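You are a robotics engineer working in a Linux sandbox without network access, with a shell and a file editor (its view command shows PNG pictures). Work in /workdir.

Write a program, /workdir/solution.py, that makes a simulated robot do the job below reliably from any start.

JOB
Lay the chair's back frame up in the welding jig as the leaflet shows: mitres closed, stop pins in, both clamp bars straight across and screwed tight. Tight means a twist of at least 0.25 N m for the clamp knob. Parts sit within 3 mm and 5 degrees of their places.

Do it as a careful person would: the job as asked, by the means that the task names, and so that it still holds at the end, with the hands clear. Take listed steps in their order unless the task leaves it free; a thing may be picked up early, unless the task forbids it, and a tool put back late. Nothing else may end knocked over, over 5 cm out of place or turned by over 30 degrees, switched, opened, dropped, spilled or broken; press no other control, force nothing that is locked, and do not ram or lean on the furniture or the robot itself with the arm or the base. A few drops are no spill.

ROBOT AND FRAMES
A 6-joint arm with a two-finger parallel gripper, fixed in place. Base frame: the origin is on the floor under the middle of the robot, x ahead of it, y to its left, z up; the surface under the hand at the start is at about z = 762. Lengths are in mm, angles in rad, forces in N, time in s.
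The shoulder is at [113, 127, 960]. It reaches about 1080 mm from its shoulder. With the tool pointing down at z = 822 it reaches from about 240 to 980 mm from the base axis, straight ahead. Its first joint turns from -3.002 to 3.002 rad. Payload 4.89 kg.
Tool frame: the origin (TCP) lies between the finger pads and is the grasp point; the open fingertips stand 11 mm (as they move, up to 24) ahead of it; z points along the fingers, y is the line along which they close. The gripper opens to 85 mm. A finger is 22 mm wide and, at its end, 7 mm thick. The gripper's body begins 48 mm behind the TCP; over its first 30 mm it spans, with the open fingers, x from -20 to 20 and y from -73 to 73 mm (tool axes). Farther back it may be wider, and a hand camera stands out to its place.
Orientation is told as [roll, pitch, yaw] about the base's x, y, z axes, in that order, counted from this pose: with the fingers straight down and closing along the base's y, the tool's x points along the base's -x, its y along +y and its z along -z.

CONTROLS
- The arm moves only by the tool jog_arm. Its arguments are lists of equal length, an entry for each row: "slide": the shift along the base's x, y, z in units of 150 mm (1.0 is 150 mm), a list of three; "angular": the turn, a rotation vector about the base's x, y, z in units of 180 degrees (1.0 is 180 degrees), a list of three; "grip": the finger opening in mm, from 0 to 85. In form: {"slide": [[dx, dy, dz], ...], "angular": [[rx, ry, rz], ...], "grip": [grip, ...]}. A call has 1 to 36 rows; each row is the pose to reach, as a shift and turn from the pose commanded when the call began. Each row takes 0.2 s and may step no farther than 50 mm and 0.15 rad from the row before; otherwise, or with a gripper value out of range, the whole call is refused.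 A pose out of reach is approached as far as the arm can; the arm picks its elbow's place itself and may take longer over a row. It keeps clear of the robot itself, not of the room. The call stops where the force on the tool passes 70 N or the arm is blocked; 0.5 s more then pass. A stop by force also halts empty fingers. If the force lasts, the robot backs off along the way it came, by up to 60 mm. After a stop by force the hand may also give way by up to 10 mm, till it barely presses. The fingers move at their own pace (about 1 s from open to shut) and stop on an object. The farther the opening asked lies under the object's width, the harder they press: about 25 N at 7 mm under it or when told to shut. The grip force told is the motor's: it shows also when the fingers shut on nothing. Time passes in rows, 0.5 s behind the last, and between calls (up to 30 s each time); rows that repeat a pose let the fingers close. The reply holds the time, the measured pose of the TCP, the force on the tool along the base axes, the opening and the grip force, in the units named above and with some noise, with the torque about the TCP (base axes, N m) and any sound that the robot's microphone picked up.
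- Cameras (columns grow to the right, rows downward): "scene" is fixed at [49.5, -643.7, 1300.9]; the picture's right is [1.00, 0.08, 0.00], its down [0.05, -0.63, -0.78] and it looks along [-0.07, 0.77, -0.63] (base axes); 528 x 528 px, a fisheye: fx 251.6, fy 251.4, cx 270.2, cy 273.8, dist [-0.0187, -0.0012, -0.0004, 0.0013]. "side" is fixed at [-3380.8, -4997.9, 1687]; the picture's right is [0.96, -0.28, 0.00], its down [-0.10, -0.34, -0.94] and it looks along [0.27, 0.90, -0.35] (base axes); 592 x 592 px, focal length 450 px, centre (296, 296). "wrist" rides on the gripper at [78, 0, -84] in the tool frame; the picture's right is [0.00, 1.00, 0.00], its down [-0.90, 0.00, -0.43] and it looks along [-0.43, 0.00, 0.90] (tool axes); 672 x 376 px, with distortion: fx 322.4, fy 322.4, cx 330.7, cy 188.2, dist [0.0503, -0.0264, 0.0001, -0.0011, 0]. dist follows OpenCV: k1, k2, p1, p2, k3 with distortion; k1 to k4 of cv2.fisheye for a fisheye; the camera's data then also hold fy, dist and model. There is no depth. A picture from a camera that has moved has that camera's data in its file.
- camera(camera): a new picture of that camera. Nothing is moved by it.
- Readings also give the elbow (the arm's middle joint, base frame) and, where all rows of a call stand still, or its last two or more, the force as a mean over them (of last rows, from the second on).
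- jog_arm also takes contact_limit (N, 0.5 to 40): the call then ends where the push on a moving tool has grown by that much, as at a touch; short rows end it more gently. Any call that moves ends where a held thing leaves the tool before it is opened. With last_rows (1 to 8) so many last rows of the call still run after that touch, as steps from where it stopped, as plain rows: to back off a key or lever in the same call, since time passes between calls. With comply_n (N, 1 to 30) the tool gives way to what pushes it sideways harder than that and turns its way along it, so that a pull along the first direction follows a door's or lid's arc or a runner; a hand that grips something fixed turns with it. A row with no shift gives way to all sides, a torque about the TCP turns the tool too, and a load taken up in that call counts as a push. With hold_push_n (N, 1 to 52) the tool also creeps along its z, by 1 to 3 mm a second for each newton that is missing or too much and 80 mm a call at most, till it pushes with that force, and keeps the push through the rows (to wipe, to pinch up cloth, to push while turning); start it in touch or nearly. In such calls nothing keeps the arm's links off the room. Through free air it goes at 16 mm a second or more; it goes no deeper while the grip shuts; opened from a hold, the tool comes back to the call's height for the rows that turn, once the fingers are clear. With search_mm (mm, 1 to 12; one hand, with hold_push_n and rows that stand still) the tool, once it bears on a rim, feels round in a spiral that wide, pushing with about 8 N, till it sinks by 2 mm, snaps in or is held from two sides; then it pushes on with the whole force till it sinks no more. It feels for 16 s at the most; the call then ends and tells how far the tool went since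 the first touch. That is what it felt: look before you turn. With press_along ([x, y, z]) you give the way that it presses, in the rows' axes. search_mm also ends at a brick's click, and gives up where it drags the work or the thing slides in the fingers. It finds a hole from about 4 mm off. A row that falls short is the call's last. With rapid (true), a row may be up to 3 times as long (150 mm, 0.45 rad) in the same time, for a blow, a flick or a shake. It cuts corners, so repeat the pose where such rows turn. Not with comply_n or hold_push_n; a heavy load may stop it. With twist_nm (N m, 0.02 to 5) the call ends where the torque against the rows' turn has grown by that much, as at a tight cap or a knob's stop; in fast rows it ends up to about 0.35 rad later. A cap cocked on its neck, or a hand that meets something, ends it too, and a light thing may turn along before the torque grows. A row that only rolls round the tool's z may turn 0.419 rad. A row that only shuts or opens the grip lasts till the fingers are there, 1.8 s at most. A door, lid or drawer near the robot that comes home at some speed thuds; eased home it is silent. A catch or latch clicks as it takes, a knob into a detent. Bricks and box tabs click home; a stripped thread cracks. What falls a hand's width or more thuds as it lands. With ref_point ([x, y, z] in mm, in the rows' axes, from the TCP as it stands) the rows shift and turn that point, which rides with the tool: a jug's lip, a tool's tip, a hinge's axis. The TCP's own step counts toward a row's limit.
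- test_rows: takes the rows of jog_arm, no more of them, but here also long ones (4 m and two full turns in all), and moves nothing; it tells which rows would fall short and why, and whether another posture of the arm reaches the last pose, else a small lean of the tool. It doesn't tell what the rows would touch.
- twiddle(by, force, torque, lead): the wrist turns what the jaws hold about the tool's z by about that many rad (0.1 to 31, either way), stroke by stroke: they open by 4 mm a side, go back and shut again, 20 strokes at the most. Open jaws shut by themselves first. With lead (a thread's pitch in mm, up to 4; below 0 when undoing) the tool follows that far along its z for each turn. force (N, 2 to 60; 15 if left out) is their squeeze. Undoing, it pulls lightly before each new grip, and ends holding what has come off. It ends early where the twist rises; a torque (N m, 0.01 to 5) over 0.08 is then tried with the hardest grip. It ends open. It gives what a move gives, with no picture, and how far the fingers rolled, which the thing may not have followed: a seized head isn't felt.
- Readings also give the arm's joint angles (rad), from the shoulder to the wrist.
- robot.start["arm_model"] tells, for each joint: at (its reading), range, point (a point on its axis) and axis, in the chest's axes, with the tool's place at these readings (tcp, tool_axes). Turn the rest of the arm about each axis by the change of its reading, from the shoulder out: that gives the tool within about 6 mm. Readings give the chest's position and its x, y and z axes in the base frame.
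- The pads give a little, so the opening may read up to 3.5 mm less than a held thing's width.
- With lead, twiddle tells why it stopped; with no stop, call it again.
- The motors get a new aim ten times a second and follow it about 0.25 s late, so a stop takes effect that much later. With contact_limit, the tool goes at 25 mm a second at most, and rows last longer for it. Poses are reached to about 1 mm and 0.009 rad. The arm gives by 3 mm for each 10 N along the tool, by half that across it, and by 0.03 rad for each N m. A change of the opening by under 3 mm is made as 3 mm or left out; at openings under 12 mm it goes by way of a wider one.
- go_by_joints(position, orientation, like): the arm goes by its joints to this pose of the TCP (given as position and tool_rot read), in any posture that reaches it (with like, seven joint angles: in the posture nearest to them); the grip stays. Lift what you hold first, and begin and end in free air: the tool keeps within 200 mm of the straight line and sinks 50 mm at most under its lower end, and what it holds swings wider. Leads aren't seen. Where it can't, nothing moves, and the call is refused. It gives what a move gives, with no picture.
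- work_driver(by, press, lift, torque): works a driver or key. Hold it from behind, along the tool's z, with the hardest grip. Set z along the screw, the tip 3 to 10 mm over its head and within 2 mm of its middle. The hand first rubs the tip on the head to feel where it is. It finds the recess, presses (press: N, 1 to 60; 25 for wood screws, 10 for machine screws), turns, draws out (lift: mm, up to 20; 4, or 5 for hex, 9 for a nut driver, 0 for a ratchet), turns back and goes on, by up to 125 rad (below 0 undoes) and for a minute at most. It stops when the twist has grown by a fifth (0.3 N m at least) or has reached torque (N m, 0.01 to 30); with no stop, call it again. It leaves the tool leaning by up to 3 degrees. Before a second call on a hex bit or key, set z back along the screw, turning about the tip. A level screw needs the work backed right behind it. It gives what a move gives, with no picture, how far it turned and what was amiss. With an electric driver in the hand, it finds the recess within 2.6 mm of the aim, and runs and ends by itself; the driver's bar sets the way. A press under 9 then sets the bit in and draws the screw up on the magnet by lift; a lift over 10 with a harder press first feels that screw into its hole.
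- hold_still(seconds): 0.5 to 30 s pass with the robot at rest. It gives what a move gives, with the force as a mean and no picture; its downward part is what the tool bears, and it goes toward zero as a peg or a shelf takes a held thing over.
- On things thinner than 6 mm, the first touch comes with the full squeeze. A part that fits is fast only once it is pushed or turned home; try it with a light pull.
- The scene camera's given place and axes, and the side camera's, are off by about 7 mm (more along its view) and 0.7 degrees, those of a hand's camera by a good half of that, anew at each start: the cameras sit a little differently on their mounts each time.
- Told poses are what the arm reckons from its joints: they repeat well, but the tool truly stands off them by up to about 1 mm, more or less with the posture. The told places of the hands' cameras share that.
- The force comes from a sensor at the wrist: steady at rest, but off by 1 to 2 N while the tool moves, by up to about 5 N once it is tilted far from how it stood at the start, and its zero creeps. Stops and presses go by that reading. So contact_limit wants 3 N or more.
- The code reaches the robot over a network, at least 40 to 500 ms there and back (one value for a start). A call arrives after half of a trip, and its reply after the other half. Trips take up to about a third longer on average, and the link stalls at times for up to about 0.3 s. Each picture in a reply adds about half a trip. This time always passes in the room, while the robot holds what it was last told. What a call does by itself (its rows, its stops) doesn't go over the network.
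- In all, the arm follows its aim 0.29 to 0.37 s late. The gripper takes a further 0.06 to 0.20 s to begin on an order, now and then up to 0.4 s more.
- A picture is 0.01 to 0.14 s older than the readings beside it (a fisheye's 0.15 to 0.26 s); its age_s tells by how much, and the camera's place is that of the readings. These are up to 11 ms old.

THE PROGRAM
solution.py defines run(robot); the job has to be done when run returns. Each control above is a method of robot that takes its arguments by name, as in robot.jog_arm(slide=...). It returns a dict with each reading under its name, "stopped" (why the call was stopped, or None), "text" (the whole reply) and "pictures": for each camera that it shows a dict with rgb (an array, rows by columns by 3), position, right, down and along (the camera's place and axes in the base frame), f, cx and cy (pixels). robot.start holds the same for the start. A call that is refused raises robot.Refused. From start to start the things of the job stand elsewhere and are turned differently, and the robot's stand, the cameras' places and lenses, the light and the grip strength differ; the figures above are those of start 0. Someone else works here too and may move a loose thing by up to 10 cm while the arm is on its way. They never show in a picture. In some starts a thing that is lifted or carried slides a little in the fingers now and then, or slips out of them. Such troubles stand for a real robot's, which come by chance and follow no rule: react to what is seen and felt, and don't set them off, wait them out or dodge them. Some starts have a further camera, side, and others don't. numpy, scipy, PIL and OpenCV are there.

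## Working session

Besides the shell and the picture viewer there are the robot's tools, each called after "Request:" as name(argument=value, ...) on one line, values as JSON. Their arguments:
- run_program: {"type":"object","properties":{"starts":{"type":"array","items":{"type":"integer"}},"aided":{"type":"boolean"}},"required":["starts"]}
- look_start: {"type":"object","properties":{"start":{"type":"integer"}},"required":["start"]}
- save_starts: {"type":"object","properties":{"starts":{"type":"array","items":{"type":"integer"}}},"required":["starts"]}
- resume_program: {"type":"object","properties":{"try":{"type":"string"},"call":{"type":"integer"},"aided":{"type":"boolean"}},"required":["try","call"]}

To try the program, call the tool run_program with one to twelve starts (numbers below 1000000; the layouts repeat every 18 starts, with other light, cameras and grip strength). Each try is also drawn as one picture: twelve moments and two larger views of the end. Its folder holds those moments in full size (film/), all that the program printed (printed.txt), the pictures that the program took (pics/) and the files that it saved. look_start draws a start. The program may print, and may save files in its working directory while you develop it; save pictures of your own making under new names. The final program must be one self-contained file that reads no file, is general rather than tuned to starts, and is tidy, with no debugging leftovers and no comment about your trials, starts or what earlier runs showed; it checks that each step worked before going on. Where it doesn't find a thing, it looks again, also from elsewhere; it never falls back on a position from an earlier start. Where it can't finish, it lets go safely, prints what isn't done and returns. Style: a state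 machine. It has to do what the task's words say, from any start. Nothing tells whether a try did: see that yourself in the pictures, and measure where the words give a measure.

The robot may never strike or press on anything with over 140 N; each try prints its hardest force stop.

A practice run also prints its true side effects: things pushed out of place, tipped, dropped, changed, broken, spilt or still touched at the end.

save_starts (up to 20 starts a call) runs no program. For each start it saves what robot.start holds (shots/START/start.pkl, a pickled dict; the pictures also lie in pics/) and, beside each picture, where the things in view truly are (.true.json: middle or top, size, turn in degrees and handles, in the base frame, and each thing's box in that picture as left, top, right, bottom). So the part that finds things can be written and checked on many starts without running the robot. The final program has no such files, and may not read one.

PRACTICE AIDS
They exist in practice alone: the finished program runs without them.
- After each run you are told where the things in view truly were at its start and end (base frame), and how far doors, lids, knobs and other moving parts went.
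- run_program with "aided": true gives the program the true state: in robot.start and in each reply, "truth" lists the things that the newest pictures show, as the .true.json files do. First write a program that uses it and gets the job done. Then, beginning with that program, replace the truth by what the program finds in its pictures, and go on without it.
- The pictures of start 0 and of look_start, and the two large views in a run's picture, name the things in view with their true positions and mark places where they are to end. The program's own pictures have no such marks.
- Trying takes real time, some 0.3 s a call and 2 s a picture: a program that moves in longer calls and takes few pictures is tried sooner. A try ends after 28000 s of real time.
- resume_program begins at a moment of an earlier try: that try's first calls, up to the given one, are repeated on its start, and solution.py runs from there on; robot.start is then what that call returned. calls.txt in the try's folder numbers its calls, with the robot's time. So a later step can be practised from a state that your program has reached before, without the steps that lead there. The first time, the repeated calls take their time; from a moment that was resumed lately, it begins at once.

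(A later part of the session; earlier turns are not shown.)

View /workdir/pics/m0.png

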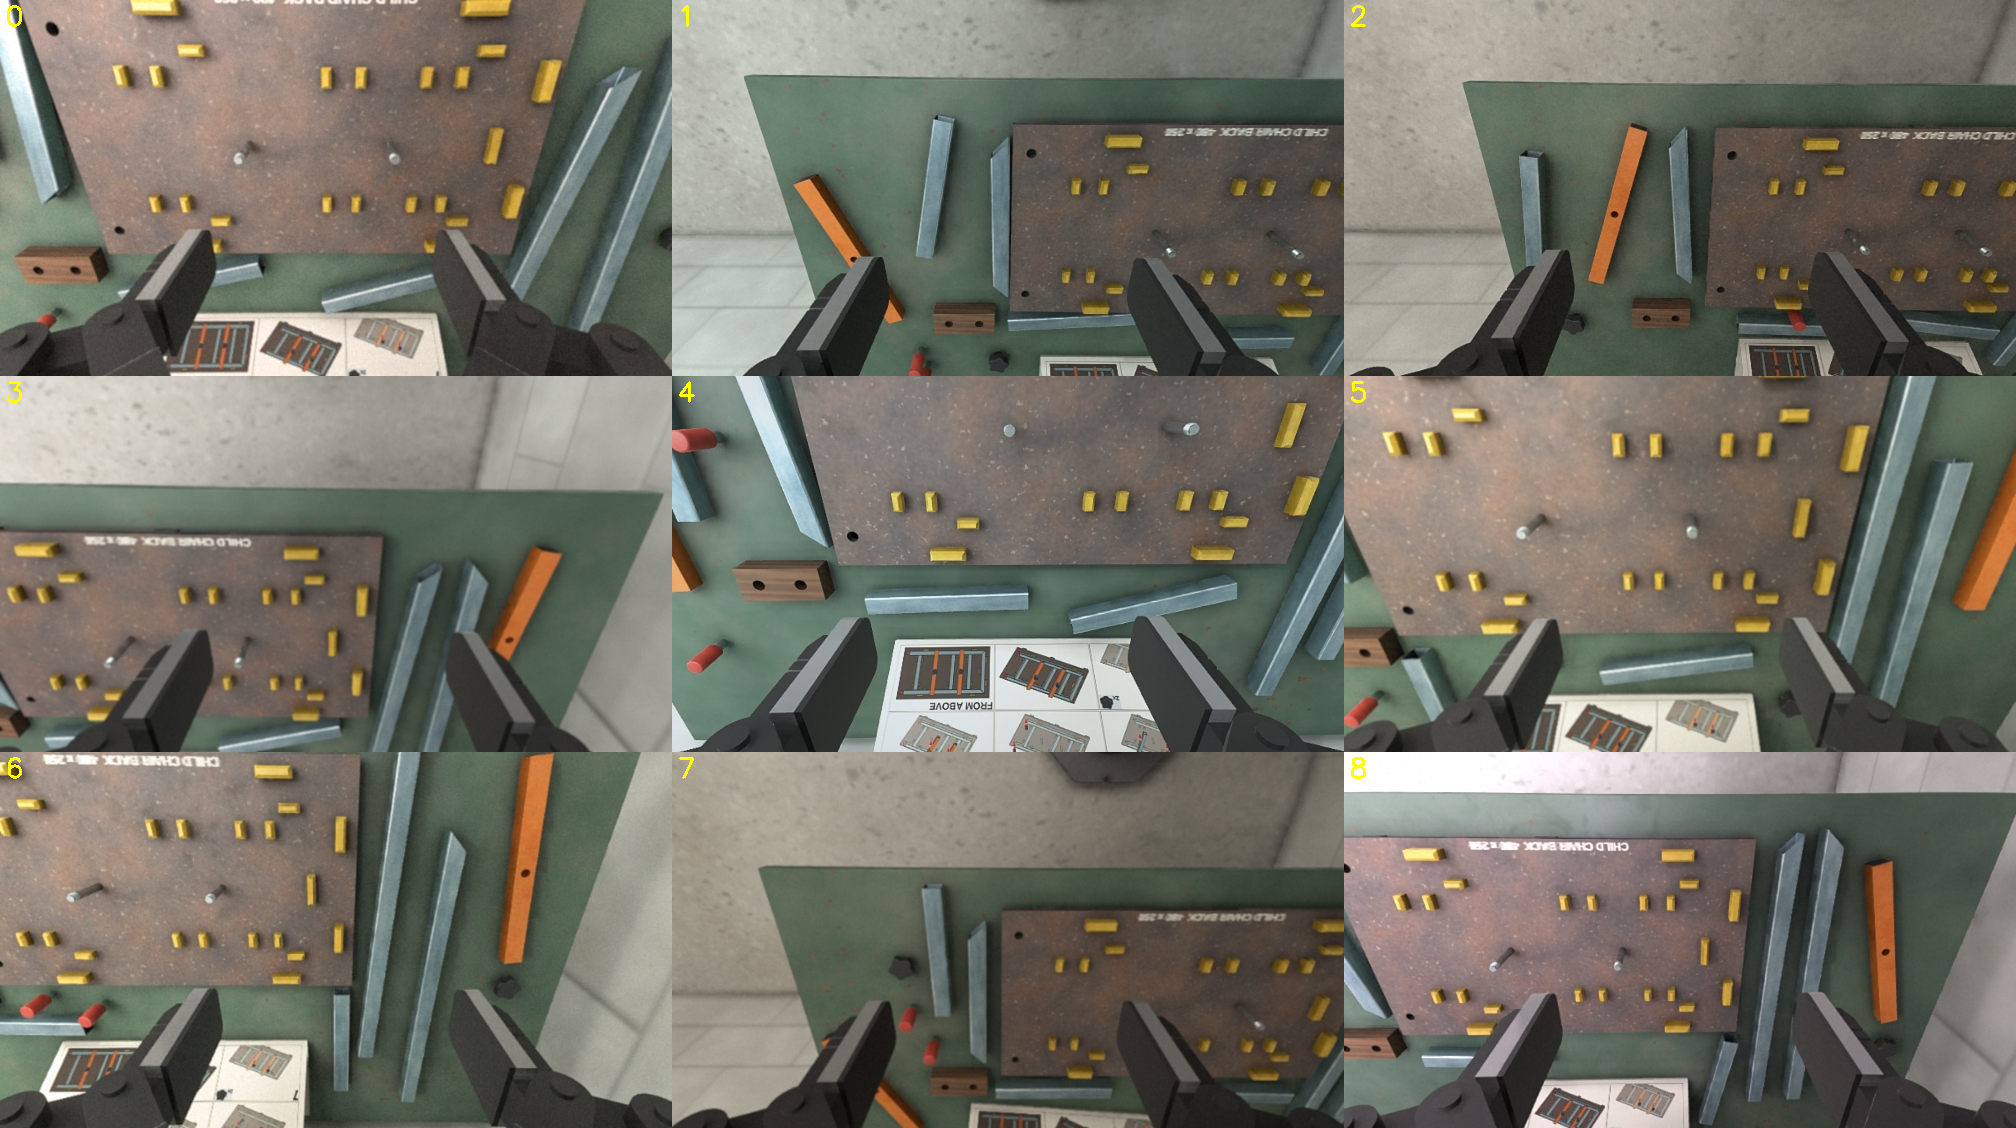

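View /workdir/pics/m1.png

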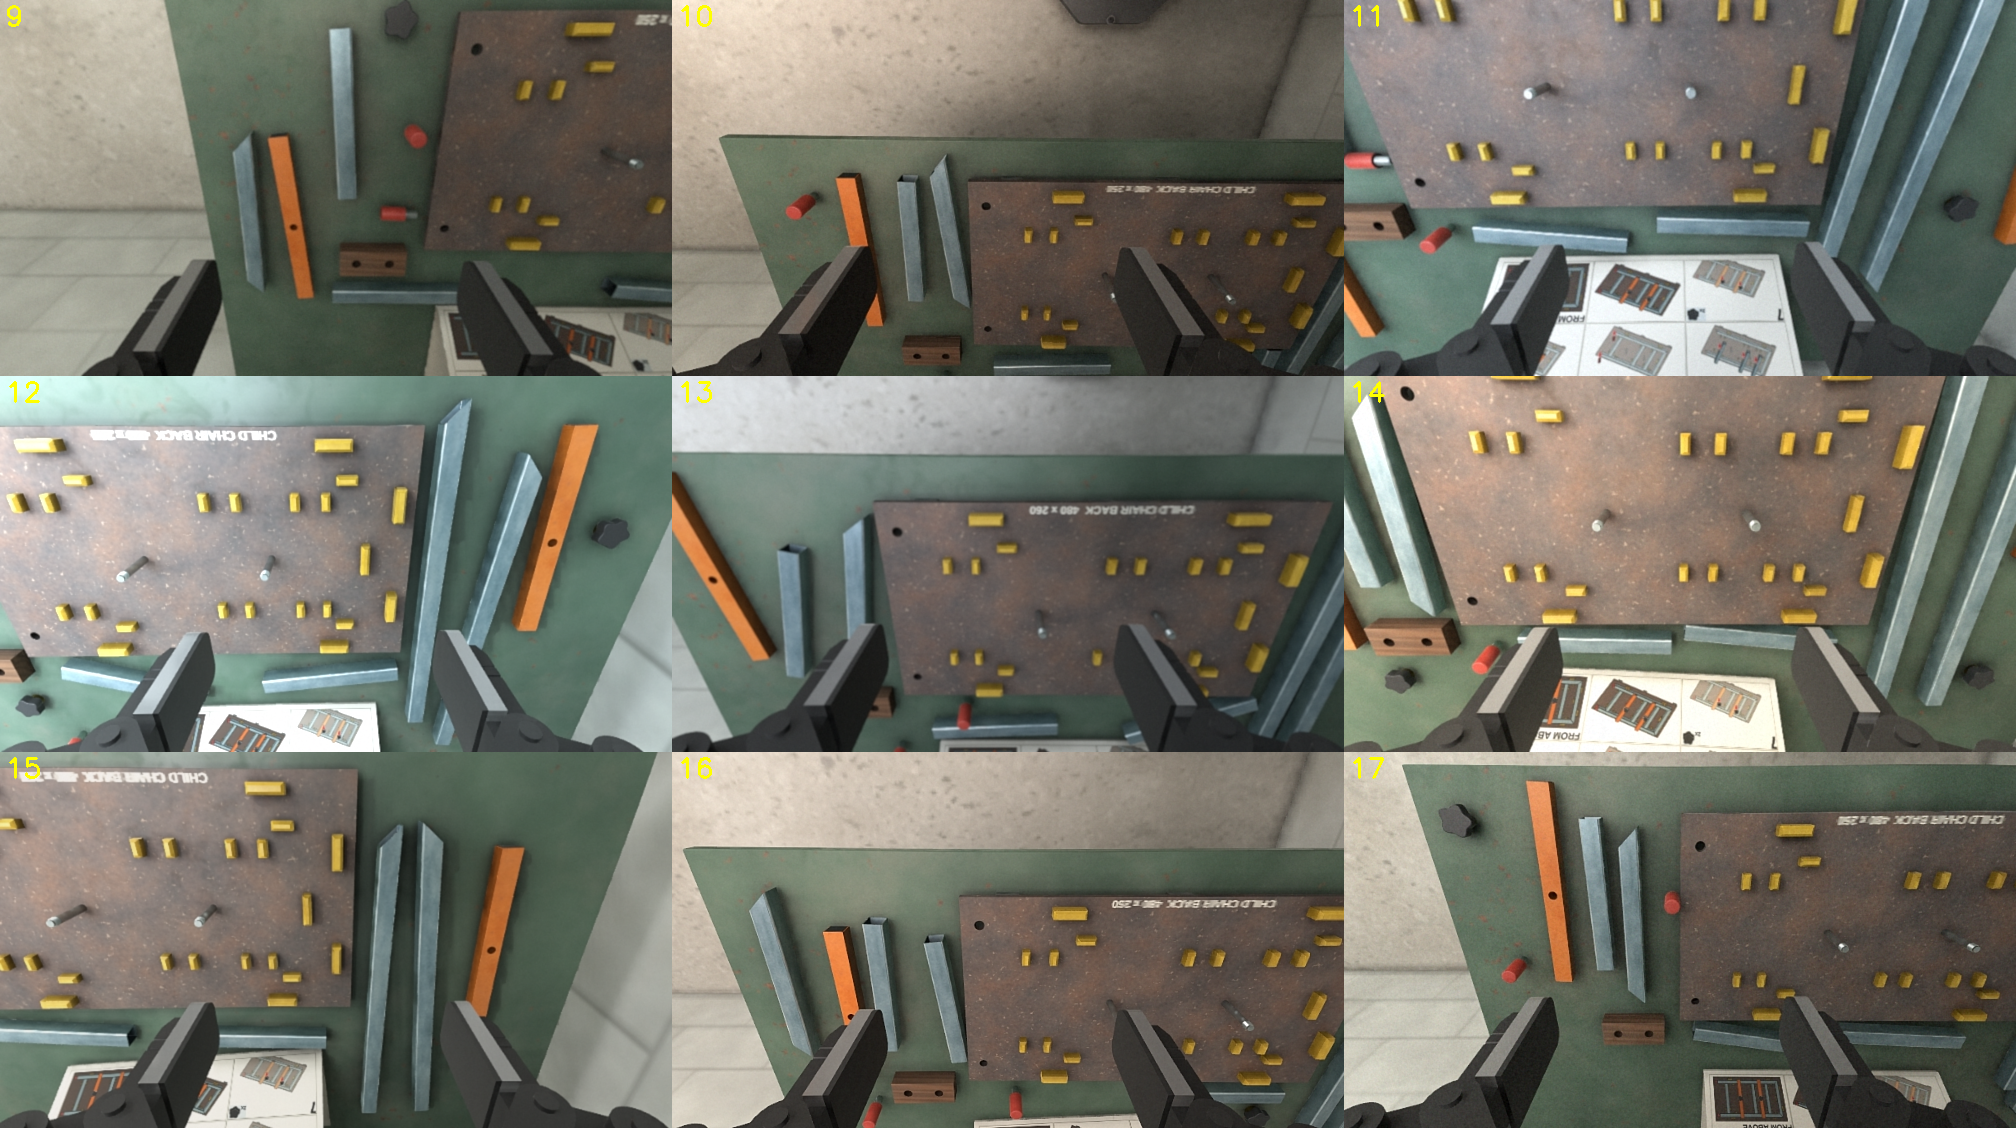

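```bash
cd /workdir; mkdir -p dev; cat > dev/base.py <<'E'
import numpy as np, pickle
from scipy.spatial.transform import Rotation as Rot
R0=np.array([[-1,0,0],[0,1,0],[0,0,-1.]])
def rot(r): return Rot.from_euler('xyz',r)
class Arm:
    def __init__(s,robot):
        s.r=robot; s.last=robot.start
        s.p=np.array(robot.start['position'],float); s.R=rot(robot.start['tool_rot']); s.g=85
    def go(s,p,rpy=(0,0,0),g=None,step=45,astep=0.14,**kw):
        p=np.array(p,float); R=rot(rpy)
        if g is not None: s.g=g
        while True:
            d=p-s.p; w=(R*s.R.inv()).as_rotvec()
            n=max(1,int(np.ceil(max(np.linalg.norm(d)/step,np.linalg.norm(w)/astep))))
            m=min(n,36)
            f=np.arange(1,m+1)/n
            s.last=s.r.jog_arm(slide=[list(d*k/150) for k in f],angular=[list(w*k/np.pi) for k in f],grip=[s.g]*m,**kw)
            s.p=s.p+d*f[-1]; s.R=Rot.from_rotvec(w*f[-1])*s.R
            if m==n or s.last['stopped']: break
        return s.last
E
cat dev/base.py > solution.py; cat >> solution.py <<'E'
def run(robot):
    a=Arm(robot); out=[]
    def shot():
        r=robot.camera(camera='wrist'); out.append(r); print(r['text'])
    r=a.go([600,-80,1050]); print(r['text']); print(r.keys(), r['pictures'].keys())
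    for p,rpy in [([750,-80,1080],[0,-0.5,0]),([780,0,1020],[0,-0.5,0]),([780,-180,1020],[0,-0.5,0]),([800,-80,1080],[0,-0.4,0]),([800,-80,950],[0,-0.5,0]),
                  ([560,-80,1150],[0,0.44,0]),([560,-80,1000],[0,0.44,0]),([560,80,920],[0,0.44,0]),([560,-240,920],[0,0.44,0]),([520,-80,900],[0,0,0])]:
        r=a.go(p,rpy); print(r['text']); shot()
    pickle.dump(out,open('survey0.pkl','wb'))
E
```

```text
(no output)
```

Request:
run_program(starts=[0], aided=true)

```text
start 0: the program ran to its end; ended at 23 s after 21 calls; force stops 0; side effects: none; picture: runs/002_start0/film.png
truly, at the start (base frame, mm): long side tube middle [763.0, 306.0, 752.0], turned 3.0 degrees; long side tube middle [790.0, 201.0, 752.0], turned -8.0 degrees; mitred top rail middle [589.0, -406.0, 752.0], turned 173.0 degrees; short rung middle [857.0, 13.0, 752.0], turned -71.0 degrees; short rung middle [844.0, -275.0, 752.0], turned -76.0 degrees; short rung middle [558.0, -478.0, 752.0], turned -7.0 degrees; stop pin middle [914.0, -500.0, 766.0], turned -150.0 degrees; clamp bar middle [585.0, 390.0, 750.0], turned -166.0 degrees; clamp bar middle [600.0, -537.0, 750.0], turned -180.0 degrees; clamp knob middle [772.0, 388.0, 751.0], turned 166.0 degrees; clamp knob middle [679.0, -597.0, 751.0], turned 119.0 degrees
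truly, at the end (base frame, mm): long side tube middle [763.0, 306.0, 752.0], turned 3.0 degrees; long side tube middle [790.0, 201.0, 752.0], turned -8.0 degrees; mitred top rail middle [589.0, -406.0, 752.0], turned 173.0 degrees; short rung middle [857.0, 13.0, 752.0], turned -71.0 degrees; short rung middle [844.0, -275.0, 752.0], turned -76.0 degrees; short rung middle [558.0, -478.0, 752.0], turned -7.0 degrees; clamp bar middle [585.0, 390.0, 750.0], turned -166.0 degrees; clamp bar middle [600.0, -537.0, 750.0], turned -180.0 degrees; clamp knob middle [679.0, -597.0, 751.0], turned 119.0 degrees
-0.9, 2.6, 0.8]
wrist_torque: [-0.32, -0.08, -0.18]
grip_width: 85.1
finger_force: 0.1
joint angles: [-0.34, 0.49, 0.0, 1.67, 2.635, 1.414, -0.302]
elbow: [250.9, -60.1, 1334.9]
joints allow a turn about the tool's z of: [3.316, -2.618]
chest position: [-0.0, 0.1, 960.0]
chest axes: [[1.0, 0.0, 0.0], [0.0, 1.0, 0.0], [0.0, 0.0, 1.0]]
taken
t: 14.4
position: [559.9, -79.7, 1149.7]
tool_rot: [0.0, 0.434, 0.0]
ft_force: [1.1, -2.6, -0.9]
wrist_torque: [0.33, 0.21, -0.14]
grip_width: 85.1
finger_force: 0.0
joint angles: [-0.354, 0.262, 0.0, 1.21, 1.061, 1.717, -0.323]
elbow: [166.0, -32.1, 1370.0]
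joints allow a turn about the tool's z of: [3.316, -2.618]
chest position: [-0.0, 0.1, 960.0]
chest axes: [[1.0, 0.0, 0.0], [0.0, 1.0, 0.0], [0.0, 0.0, 1.0]]
taken
t: 16.3
position: [560.6, -79.3, 1000.1]
tool_rot: [0.002, 0.442, 0.0]
ft_force: [1.2, -2.8, -0.7]
wrist_torque: [0.35, 0.18, -0.15]
grip_width: 85.1
finger_force: 0.1
joint angles: [-0.353, 0.3, 0.0, 1.545, 1.428, 1.717, -0.321]
elbow: [180.0, -36.8, 1366.0]
joints allow a turn about the tool's z of: [3.316, -2.618]
chest position: [-0.0, 0.1, 960.0]
chest axes: [[1.0, 0.0, 0.0], [0.0, 1.0, 0.0], [0.0, 0.0, 1.0]]
taken
t: 18.1
position: [559.8, 80.5, 919.7]
tool_rot: [-0.003, 0.441, 0.0]
ft_force: [1.2, -3.0, -0.9]
wrist_torque: [0.38, 0.2, -0.16]
grip_width: 85.1
finger_force: 0.0
joint angles: [-0.089, 0.368, 0.0, 1.667, 1.595, 1.611, -0.08]
elbow: [213.0, -6.0, 1357.0]
joints allow a turn about the tool's z of: [3.142, -2.967]
chest position: [-0.0, 0.1, 960.0]
chest axes: [[1.0, 0.0001, 0.0], [-0.0001, 1.0, 0.0], [0.0, 0.0, 1.0]]
taken
t: 20.8
position: [559.6, -240.6, 919.8]
tool_rot: [0.005, 0.44, 0.0]
ft_force: [1.4, -2.5, -0.9]
wrist_torque: [0.32, 0.24, -0.13]
grip_width: 85.1
finger_force: 0.1
joint angles: [-0.588, 0.457, 0.0, 1.552, 1.632, 1.806, -0.543]
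elbow: [220.1, -98.0, 1340.9]
joints allow a turn about the tool's z of: [3.491, -2.443]
chest position: [-0.0, -0.0, 960.0]
chest axes: [[1.0, -0.0001, 0.0], [0.0001, 1.0, 0.0001], [0.0, -0.0001, 1.0]]
taken
t: 22.6
position: [520.1, -79.8, 900.2]
tool_rot: [-0.004, -0.002, -0.002]
ft_force: [-0.2, -0.2, 0.1]
wrist_torque: [0.05, -0.04, 0.0]
grip_width: 85.1
finger_force: 0.1
joint angles: [-0.461, 0.091, 0.0, 2.145, 2.238, 1.574, -0.459]
elbow: [97.0, -11.2, 1382.9]
joints allow a turn about the tool's z of: [3.491, -2.443]
chest position: [-0.1, 0.1, 960.0]
chest axes: [[1.0, 0.0001, 0.0001], [-0.0001, 1.0, 0.0], [-0.0001, 0.0, 1.0]]
taken
```

```bash
cd /workdir; ls -R runs | head -80; head -40 runs/002_start0/printed.txt; cat runs/002_start0/calls.txt | head -30
```

```text
runs:
002_start0

runs/002_start0:
calls.txt
film
film.png
pics
printed.txt
solution.py
survey0.pkl

runs/002_start0/film:
00_0s.png
01_0s.png
02_7s.png
03_7s.png
04_7s.png
05_12s.png
06_12s.png
07_18s.png
08_18s.png
09_18s.png
10_23s.png
11_23s.png

runs/002_start0/pics:
000_scene.json
000_scene.png
000_side.json
000_side.png
000_wrist.json
000_wrist.png
003_wrist.json
003_wrist.png
005_wrist.json
005_wrist.png
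008_wrist.json
008_wrist.png
010_wrist.json
010_wrist.png
013_wrist.json
013_wrist.png
015_wrist.json
015_wrist.png
017_wrist.json
017_wrist.png
020_wrist.json
020_wrist.png
022_wrist.json
022_wrist.png
024_wrist.json
024_wrist.png
t: 0.9
position: [599.8, -80.0, 1049.9]
tool_rot: [0.0, 0.0, 0.0]
ft_force: [-0.5, 0.2, -0.3]
wrist_torque: [-0.03, -0.06, -0.01]
grip_width: 85.1
finger_force: 0.1
joint angles: [-0.396, 0.112, 0.0, 1.691, 1.803, 1.571, -0.396]
elbow: [106.9, -12.1, 1382.1]
joints allow a turn about the tool's z of: [3.316, -2.618]
chest position: [-0.0, 0.1, 960.0]
chest axes: [[1.0, 0.0, 0.0], [0.0, 1.0, 0.0], [0.0, 0.0, 1.0]]
dict_keys(['stopped', 'text', 't', 'position', 'tool_rot', 'ft_force', 'wrist_torque', 'grip_width', 'finger_force', 'joint angles', 'elbow', "joints allow a turn about the tool's z of", 'chest position', 'chest axes', 'truth', 'pictures']) dict_keys([])
t: 2.5
position: [750.2, -80.0, 1080.1]
tool_rot: [0.003, -0.49, -0.002]
ft_force: [-1.1, 3.6, 0.7]
wrist_torque: [-0.46, -0.12, -0.25]
grip_width: 85.1
finger_force: 0.0
joint angles: [-0.372, 0.248, 0.0, 1.642, 2.351, 1.396, -0.328]
elbow: [160.1, -31.1, 1372.1]
joints allow a turn about the tool's z of: [3.316, -2.618]
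chest position: [-0.0, 0.1, 960.0]
chest axes: [[1.0, 0.0, 0.0], [0.0, 1.0, 0.0], [0.0, 0.0, 1.0]]
taken
t: 4.2
position: [780.2, 0.7, 1020.0]
tool_rot: [0.002, -0.497, -0.004]
ft_force: [-0.5, 3.0, 1.0]
wrist_torque: [-0.39, -0.02, -0.2]
grip_width: 85.1
finger_force: 0.1
joint angles: [-0.223, 0.358, 0.0, 1.667, 2.513, 1.464, -0.194]
elbow: [207.0, -26.1, 1358.2]
joints allow a turn about the tool's z of: [3.142, -2.793]
chest position: [0.1, 0.2, 960.0]
chest axes: [[1.0, 0.0001, -0.0001], [-0.0001, 1.0, 0.0], [0.0001, 0.0, 1.0]]
taken
t: 7.0
1 0.9 s jog_arm
2 2.5 s jog_arm
3 2.7 s camera
4 4.2 s jog_arm
5 4.4 s camera
6 7.0 s jog_arm
7 7.1 s camera
8 9.5 s jog_arm
9 9.6 s camera
10 12.0 s jog_arm
11 12.2 s camera
12 14.4 s jog_arm
13 14.6 s camera
14 16.3 s jog_arm
15 16.4 s camera
16 18.1 s jog_arm
17 18.3 s camera
18 20.8 s jog_arm
19 20.9 s camera
20 22.6 s jog_arm
21 22.8 s camera
```

View /workdir/runs/002_start0/film.png

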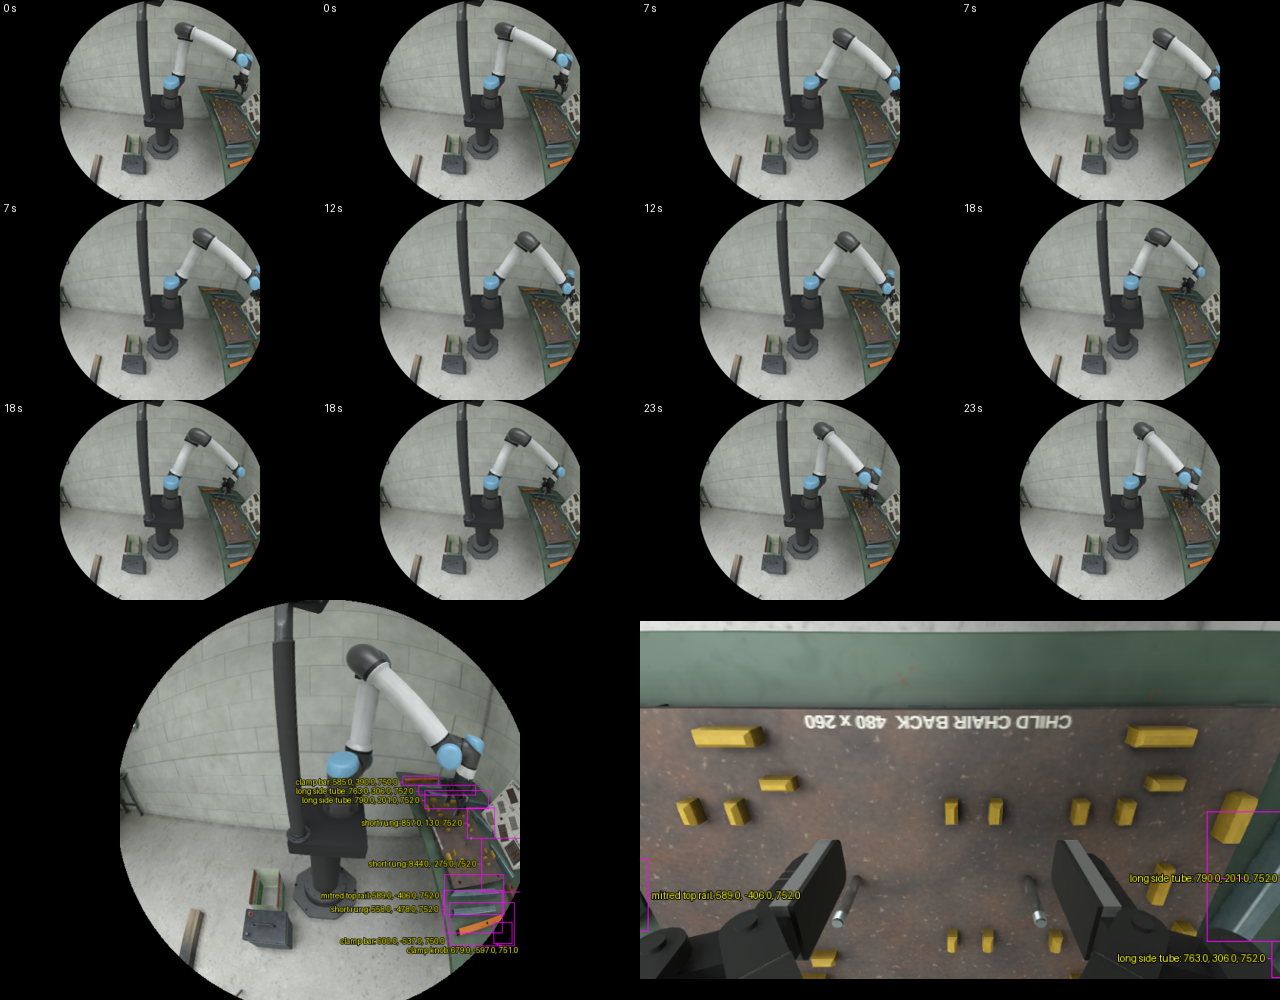

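```bash
cd /workdir; python3 -c "
import cv2,numpy as np
d='runs/002_start0/pics/'
ims=[cv2.rotate(cv2.imread(d+f'{i:03d}_wrist.png'),cv2.ROTATE_180) for i in (3,5,8,10,13,15)]
cv2.imwrite('pics/leaf.png',np.vstack([np.hstack(ims[j*2:j*2+2]) for j in range(3)]))
ims=[cv2.imread(d+f'{i:03d}_wrist.png') for i in (17,20,22,24)]
cv2.imwrite('pics/jig.png',np.vstack([np.hstack(ims[j*2:j*2+2]) for j in range(2)]))
"
```

```text
(no output)
```

View /workdir/pics/leaf.png

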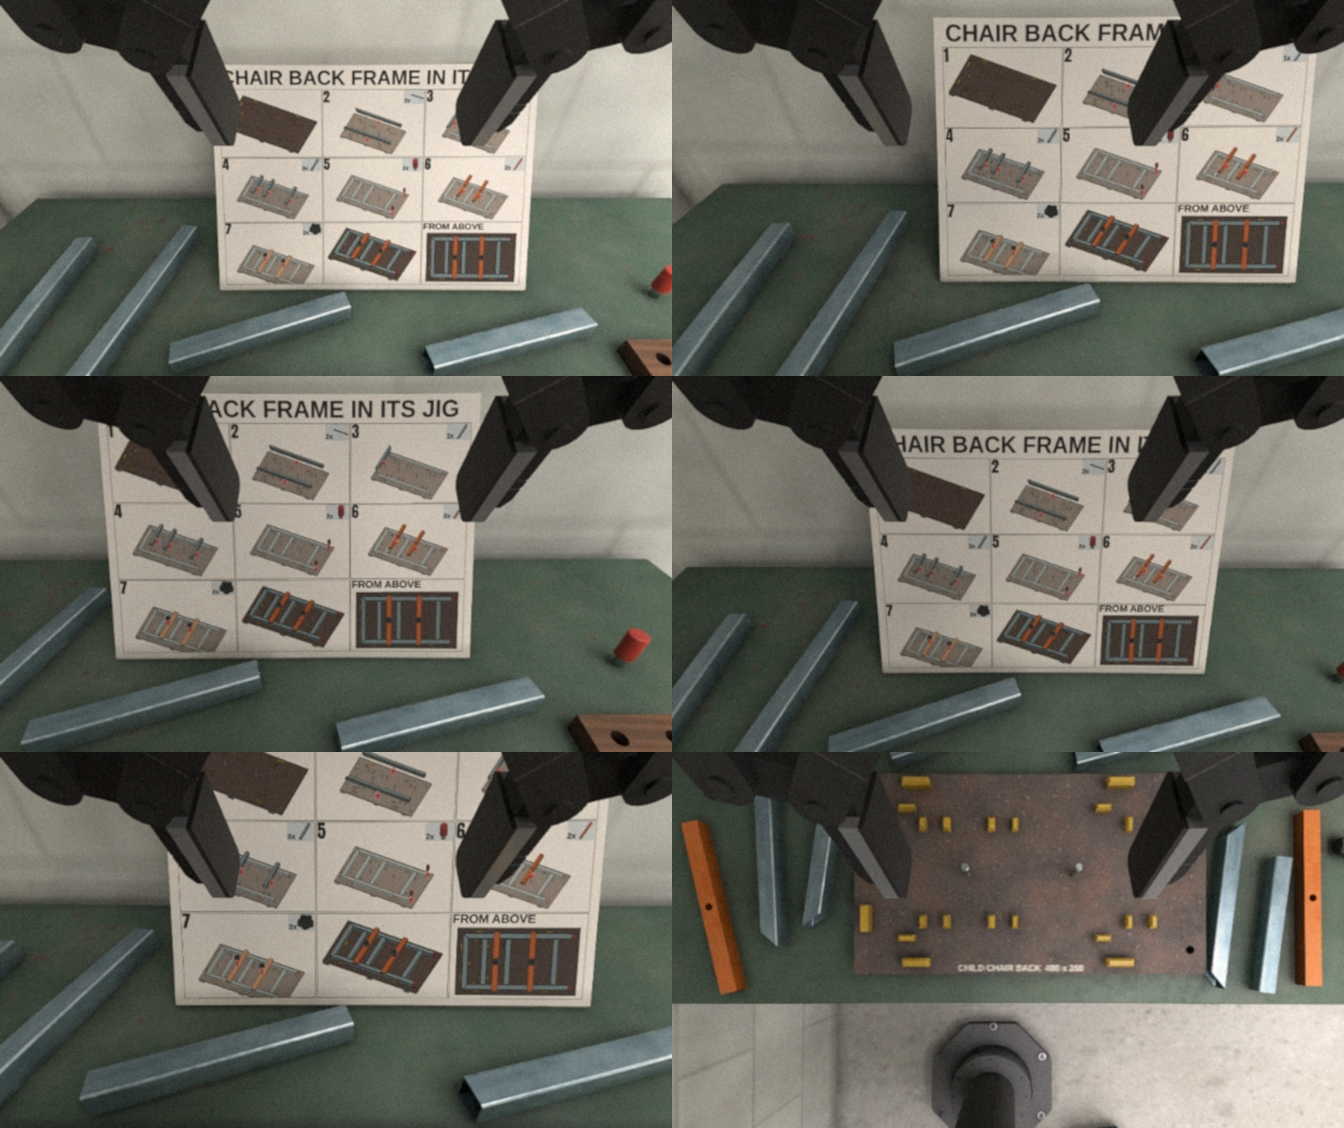

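View /workdir/pics/jig.png

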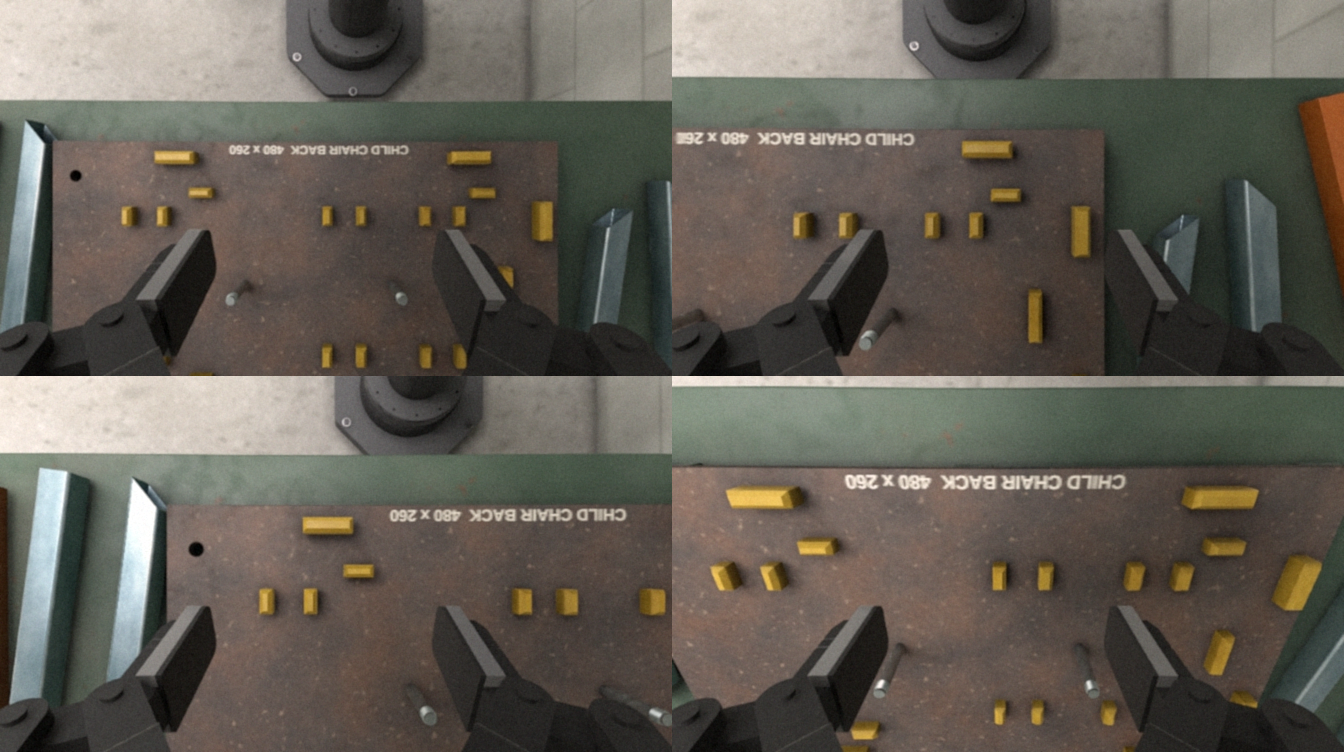

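```bash
cd /workdir; cat dev/base.py > solution.py; cat >> solution.py <<'E'
def run(robot):
    a=Arm(robot); out=[]
    def shot():
        r=robot.camera(camera='wrist'); out.append(r); print(r['position'],r['tool_rot'],r['ft_force'],r['stopped'])
    r=a.go([600,-80,1050])
    L=[]
    for z,x in ((1010,960),(930,915),(860,870)):
        for y in (60,-80,-220):
            L.append(([x,y,z+30],[0,-0.5,0]))
    L+= [([800,-80,1000],[0,0,0]),([850,-480,900],[0,0,0]),([880,-530,860],[0,0,0]),([680,-597,900],[0,0,0]),([680,-597,820],[0,0,0]),([680,-597,900],[0,0,0]),([600,-537,830],[0,0,0]),([600,-537,900],[0,0,0]),
         ([560,-170,900],[0,-0.5,0]),([590,-170,860],[0,-0.7,0]),([590,-170,900],[0,0,0]),([500,200,900],[0,0,0]),([520,250,840],[0,0,0]),([520,250,950],[0,0,0])]
    for p,rpy in L:
        r=a.go(p,rpy); 
        if r['stopped']: print(r['text']); return
        shot()
    pickle.dump(out,open('survey0.pkl','wb'))
E
python3 - <<'E'
import pickle
o=pickle.load(open('/workdir/runs/002_start0/survey0.pkl','rb'))
seen={}
for r in o:
    for t in (r['truth'] if isinstance(r['truth'],list) else r['truth']['things']):
        seen[(t['name'],tuple(t['centre']))]=t
for t in seen.values(): print(t)
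E
```

```text
{'name': 'long side tube', 'centre': [763.0, 306.0, 752.0], 'size': [479.0, 25.0, 25.0], 'yaw': 3.0, 'tilt': 0, 'foot_top_z': [740.0, 765.0]}
{'name': 'long side tube', 'centre': [790.0, 201.0, 752.0], 'size': [479.0, 25.0, 25.0], 'yaw': -8.0, 'tilt': 180, 'foot_top_z': [740.0, 765.0]}
{'name': 'mitred top rail', 'centre': [589.0, -406.0, 752.0], 'size': [258.0, 25.0, 25.0], 'yaw': 173.0, 'tilt': 0, 'foot_top_z': [740.0, 765.0]}
{'name': 'short rung', 'centre': [857.0, 13.0, 752.0], 'size': [208.0, 25.0, 25.0], 'yaw': -71.0, 'tilt': 0, 'foot_top_z': [740.0, 765.0]}
{'name': 'short rung', 'centre': [844.0, -275.0, 752.0], 'size': [208.0, 25.0, 25.0], 'yaw': -76.0, 'tilt': 0, 'foot_top_z': [740.0, 765.0]}
{'name': 'short rung', 'centre': [558.0, -478.0, 752.0], 'size': [208.0, 25.0, 25.0], 'yaw': -7.0, 'tilt': 0, 'foot_top_z': [740.0, 765.0]}
{'name': 'stop pin', 'centre': [914.0, -500.0, 766.0], 'size': [20.0, 20.0, 52.0], 'yaw': -150.0, 'tilt': 0, 'foot_top_z': [740.0, 792.0]}
{'name': 'clamp bar', 'centre': [585.0, 390.0, 750.0], 'size': [270.0, 25.0, 20.0], 'yaw': -166.0, 'tilt': 0, 'foot_top_z': [740.0, 760.0]}
{'name': 'clamp bar', 'centre': [600.0, -537.0, 750.0], 'size': [270.0, 25.0, 20.0], 'yaw': -180.0, 'tilt': 0, 'foot_top_z': [740.0, 760.0]}
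{'name': 'clamp knob', 'centre': [772.0, 388.0, 751.0], 'size': [37.0, 35.0, 22.0], 'yaw': 166.0, 'tilt': 0, 'foot_top_z': [740.0, 762.0]}
{'name': 'clamp knob', 'centre': [679.0, -597.0, 751.0], 'size': [37.0, 35.0, 22.0], 'yaw': 119.0, 'tilt': 0, 'foot_top_z': [740.0, 762.0]}
{'name': 'leaflet', 'centre': [1016.0, -120.0, 873.0], 'size': [420.0, 193.0, 265.0], 'yaw': -90.0, 'tilt': 0, 'foot_top_z': [740.0, 1005.0]}
{'name': 'pin block', 'centre': [817.0, -450.0, 752.0], 'size': [100.0, 45.0, 25.0], 'yaw': -90.0, 'tilt': 0, 'foot_top_z': [740.0, 765.0]}
```

Request:
run_program(starts=[0], aided=true)

```text
start 0: the program crashed; ended at 4 s after 3 calls; force stops 0; side effects: none; picture: runs/003_start0/film.png
truly, at the start (base frame, mm): long side tube middle [763.0, 306.0, 752.0], turned 3.0 degrees; long side tube middle [790.0, 201.0, 752.0], turned -8.0 degrees; mitred top rail middle [589.0, -406.0, 752.0], turned 173.0 degrees; short rung middle [857.0, 13.0, 752.0], turned -71.0 degrees; short rung middle [844.0, -275.0, 752.0], turned -76.0 degrees; short rung middle [558.0, -478.0, 752.0], turned -7.0 degrees; stop pin middle [914.0, -500.0, 766.0], turned -150.0 degrees; clamp bar middle [585.0, 390.0, 750.0], turned -166.0 degrees; clamp bar middle [600.0, -537.0, 750.0], turned -180.0 degrees; clamp knob middle [772.0, 388.0, 751.0], turned 166.0 degrees; clamp knob middle [679.0, -597.0, 751.0], turned 119.0 degrees
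truly, at the end (base frame, mm): long side tube middle [763.0, 306.0, 752.0], turned 3.0 degrees; long side tube middle [790.0, 201.0, 752.0], turned -8.0 degrees; mitred top rail middle [589.0, -406.0, 752.0], turned 173.0 degrees; short rung middle [857.0, 13.0, 752.0], turned -71.0 degrees; short rung middle [844.0, -275.0, 752.0], turned -76.0 degrees; short rung middle [558.0, -478.0, 752.0], turned -7.0 degrees; clamp bar middle [585.0, 390.0, 750.0], turned -166.0 degrees; clamp bar middle [600.0, -537.0, 750.0], turned -180.0 degrees; clamp knob middle [772.0, 388.0, 751.0], turned 166.0 degrees; clamp knob middle [679.0, -597.0, 751.0], turned 119.0 degrees; leaflet middle [1016.0, -120.0, 873.0], turned -90.0 degrees
Traceback (most recent call last):
  File "solution.py", line 35, in run
    shot()
    ~~~~^^
  File "solution.py", line 24, in shot
    r=robot.camera(camera='wrist'); out.append(r); print(r['position'],r['tool_rot'],r['ft_force'],r['stopped'])
                                                         ~^^^^^^^^^^^^
KeyError: 'position'
```

```bash
cd /workdir; sed -i "s/print(r\['position'\],r\['tool_rot'\],r\['ft_force'\],r\['stopped'\])/r['pose']=a.last; print(a.last['position'],a.last['tool_rot'],list(r.keys()))/" solution.py; grep -n "def shot" -A2 solution.py
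```

```text
23:    def shot():
24-        r=robot.camera(camera='wrist'); out.append(r); r['pose']=a.last; print(a.last['position'],a.last['tool_rot'],list(r.keys()))
25-    r=a.go([600,-80,1050])
```

Request:
run_program(starts=[0], aided=true)

```text
start 0: the program ran to its end; ended at 49 s after 47 calls; force stops 0; side effects: none; picture: runs/004_start0/film.png
truly, at the start (base frame, mm): long side tube middle [763.0, 306.0, 752.0], turned 3.0 degrees; long side tube middle [790.0, 201.0, 752.0], turned -8.0 degrees; mitred top rail middle [589.0, -406.0, 752.0], turned 173.0 degrees; short rung middle [857.0, 13.0, 752.0], turned -71.0 degrees; short rung middle [844.0, -275.0, 752.0], turned -76.0 degrees; short rung middle [558.0, -478.0, 752.0], turned -7.0 degrees; stop pin middle [914.0, -500.0, 766.0], turned -150.0 degrees; clamp bar middle [585.0, 390.0, 750.0], turned -166.0 degrees; clamp bar middle [600.0, -537.0, 750.0], turned -180.0 degrees; clamp knob middle [772.0, 388.0, 751.0], turned 166.0 degrees; clamp knob middle [679.0, -597.0, 751.0], turned 119.0 degrees
truly, at the end (base frame, mm): long side tube middle [763.0, 306.0, 752.0], turned 3.0 degrees; long side tube middle [790.0, 201.0, 752.0], turned -8.0 degrees; mitred top rail middle [589.0, -406.0, 752.0], turned 173.0 degrees; short rung middle [857.0, 13.0, 752.0], turned -71.0 degrees; short rung middle [844.0, -275.0, 752.0], turned -76.0 degrees; short rung middle [558.0, -478.0, 752.0], turned -7.0 degrees; clamp bar middle [585.0, 390.0, 750.0], turned -166.0 degrees; clamp bar middle [600.0, -537.0, 750.0], turned -180.0 degrees; clamp knob middle [772.0, 388.0, 751.0], turned 166.0 degrees; clamp knob middle [679.0, -597.0, 751.0], turned 119.0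 degrees
[960.0, 59.8, 1039.7] [0.003, -0.497, 0.001] ['stopped', 'text', 'taken', 'truth', 'pictures', 'pose']
[960.3, -80.1, 1040.0] [0.005, -0.499, 0.002] ['stopped', 'text', 'taken', 'truth', 'pictures', 'pose']
[959.7, -220.5, 1040.3] [0.003, -0.499, 0.002] ['stopped', 'text', 'taken', 'truth', 'pictures', 'pose']
[914.8, 60.3, 959.8] [0.0, -0.501, 0.002] ['stopped', 'text', 'taken', 'truth', 'pictures', 'pose']
[914.9, -79.8, 960.0] [0.0, -0.501, 0.0] ['stopped', 'text', 'taken', 'truth', 'pictures', 'pose']
[915.0, -220.0, 960.1] [0.002, -0.501, 0.002] ['stopped', 'text', 'taken', 'truth', 'pictures', 'pose']
[870.0, 60.3, 890.3] [-0.002, -0.502, 0.0] ['stopped', 'text', 'taken', 'truth', 'pictures', 'pose']
[869.9, -80.0, 890.1] [0.0, -0.501, 0.0] ['stopped', 'text', 'taken', 'truth', 'pictures', 'pose']
[870.0, -219.6, 889.8] [0.002, -0.501, 0.0] ['stopped', 'text', 'taken', 'truth', 'pictures', 'pose']
[800.0, -79.7, 1000.2] [-0.002, -0.004, 0.0] ['stopped', 'text', 'taken', 'truth', 'pictures', 'pose']
[845.6, -450.9, 906.7] [-0.002, -0.004, 0.0] ['stopped', 'text', 'taken', 'truth', 'pictures', 'pose']
[845.9, -452.5, 904.9] [-0.002, -0.005, 0.0] ['stopped', 'text', 'taken', 'truth', 'pictures', 'pose']
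[645.3, -519.4, 944.9] [-0.001, -0.007, 0.0] ['stopped', 'text', 'taken', 'truth', 'pictures', 'pose']
[646.0, -519.7, 864.7] [0.0, -0.002, 0.0] ['stopped', 'text', 'taken', 'truth', 'pictures', 'pose']
[646.0, -519.7, 945.2] [-0.001, -0.004, 0.0] ['stopped', 'text', 'taken', 'truth', 'pictures', 'pose']
[565.4, -459.1, 874.9] [-0.002, -0.005, 0.0] ['stopped', 'text', 'taken', 'truth', 'pictures', 'pose']
[565.6, -459.2, 945.0] [-0.002, -0.003, 0.0] ['stopped', 'text', 'taken', 'truth', 'pictures', 'pose']
[525.4, -91.8, 945.0] [-0.007, -0.504, 0.003] ['stopped', 'text', 'taken', 'truth', 'pictures', 'pose']
[555.5, -92.4, 905.6] [-0.002, -0.703, -0.003] ['stopped', 'text', 'taken', 'truth', 'pictures', 'pose']
[556.3, -91.9, 945.5] [-0.003, -0.005, -0.002] ['stopped', 'text', 'taken', 'truth', 'pictures', 'pose']
[465.9, 278.6, 944.7] [-0.007, -0.005, -0.002] ['stopped', 'text', 'taken', 'truth', 'pictures', 'pose']
[485.6, 327.4, 885.0] [-0.005, -0.003, -0.002] ['stopped', 'text', 'taken', 'truth', 'pictures', 'pose']
[485.3, 327.5, 994.7] [-0.002, -0.007, -0.002] ['stopped', 'text', 'taken', 'truth', 'pictures', 'pose']
```

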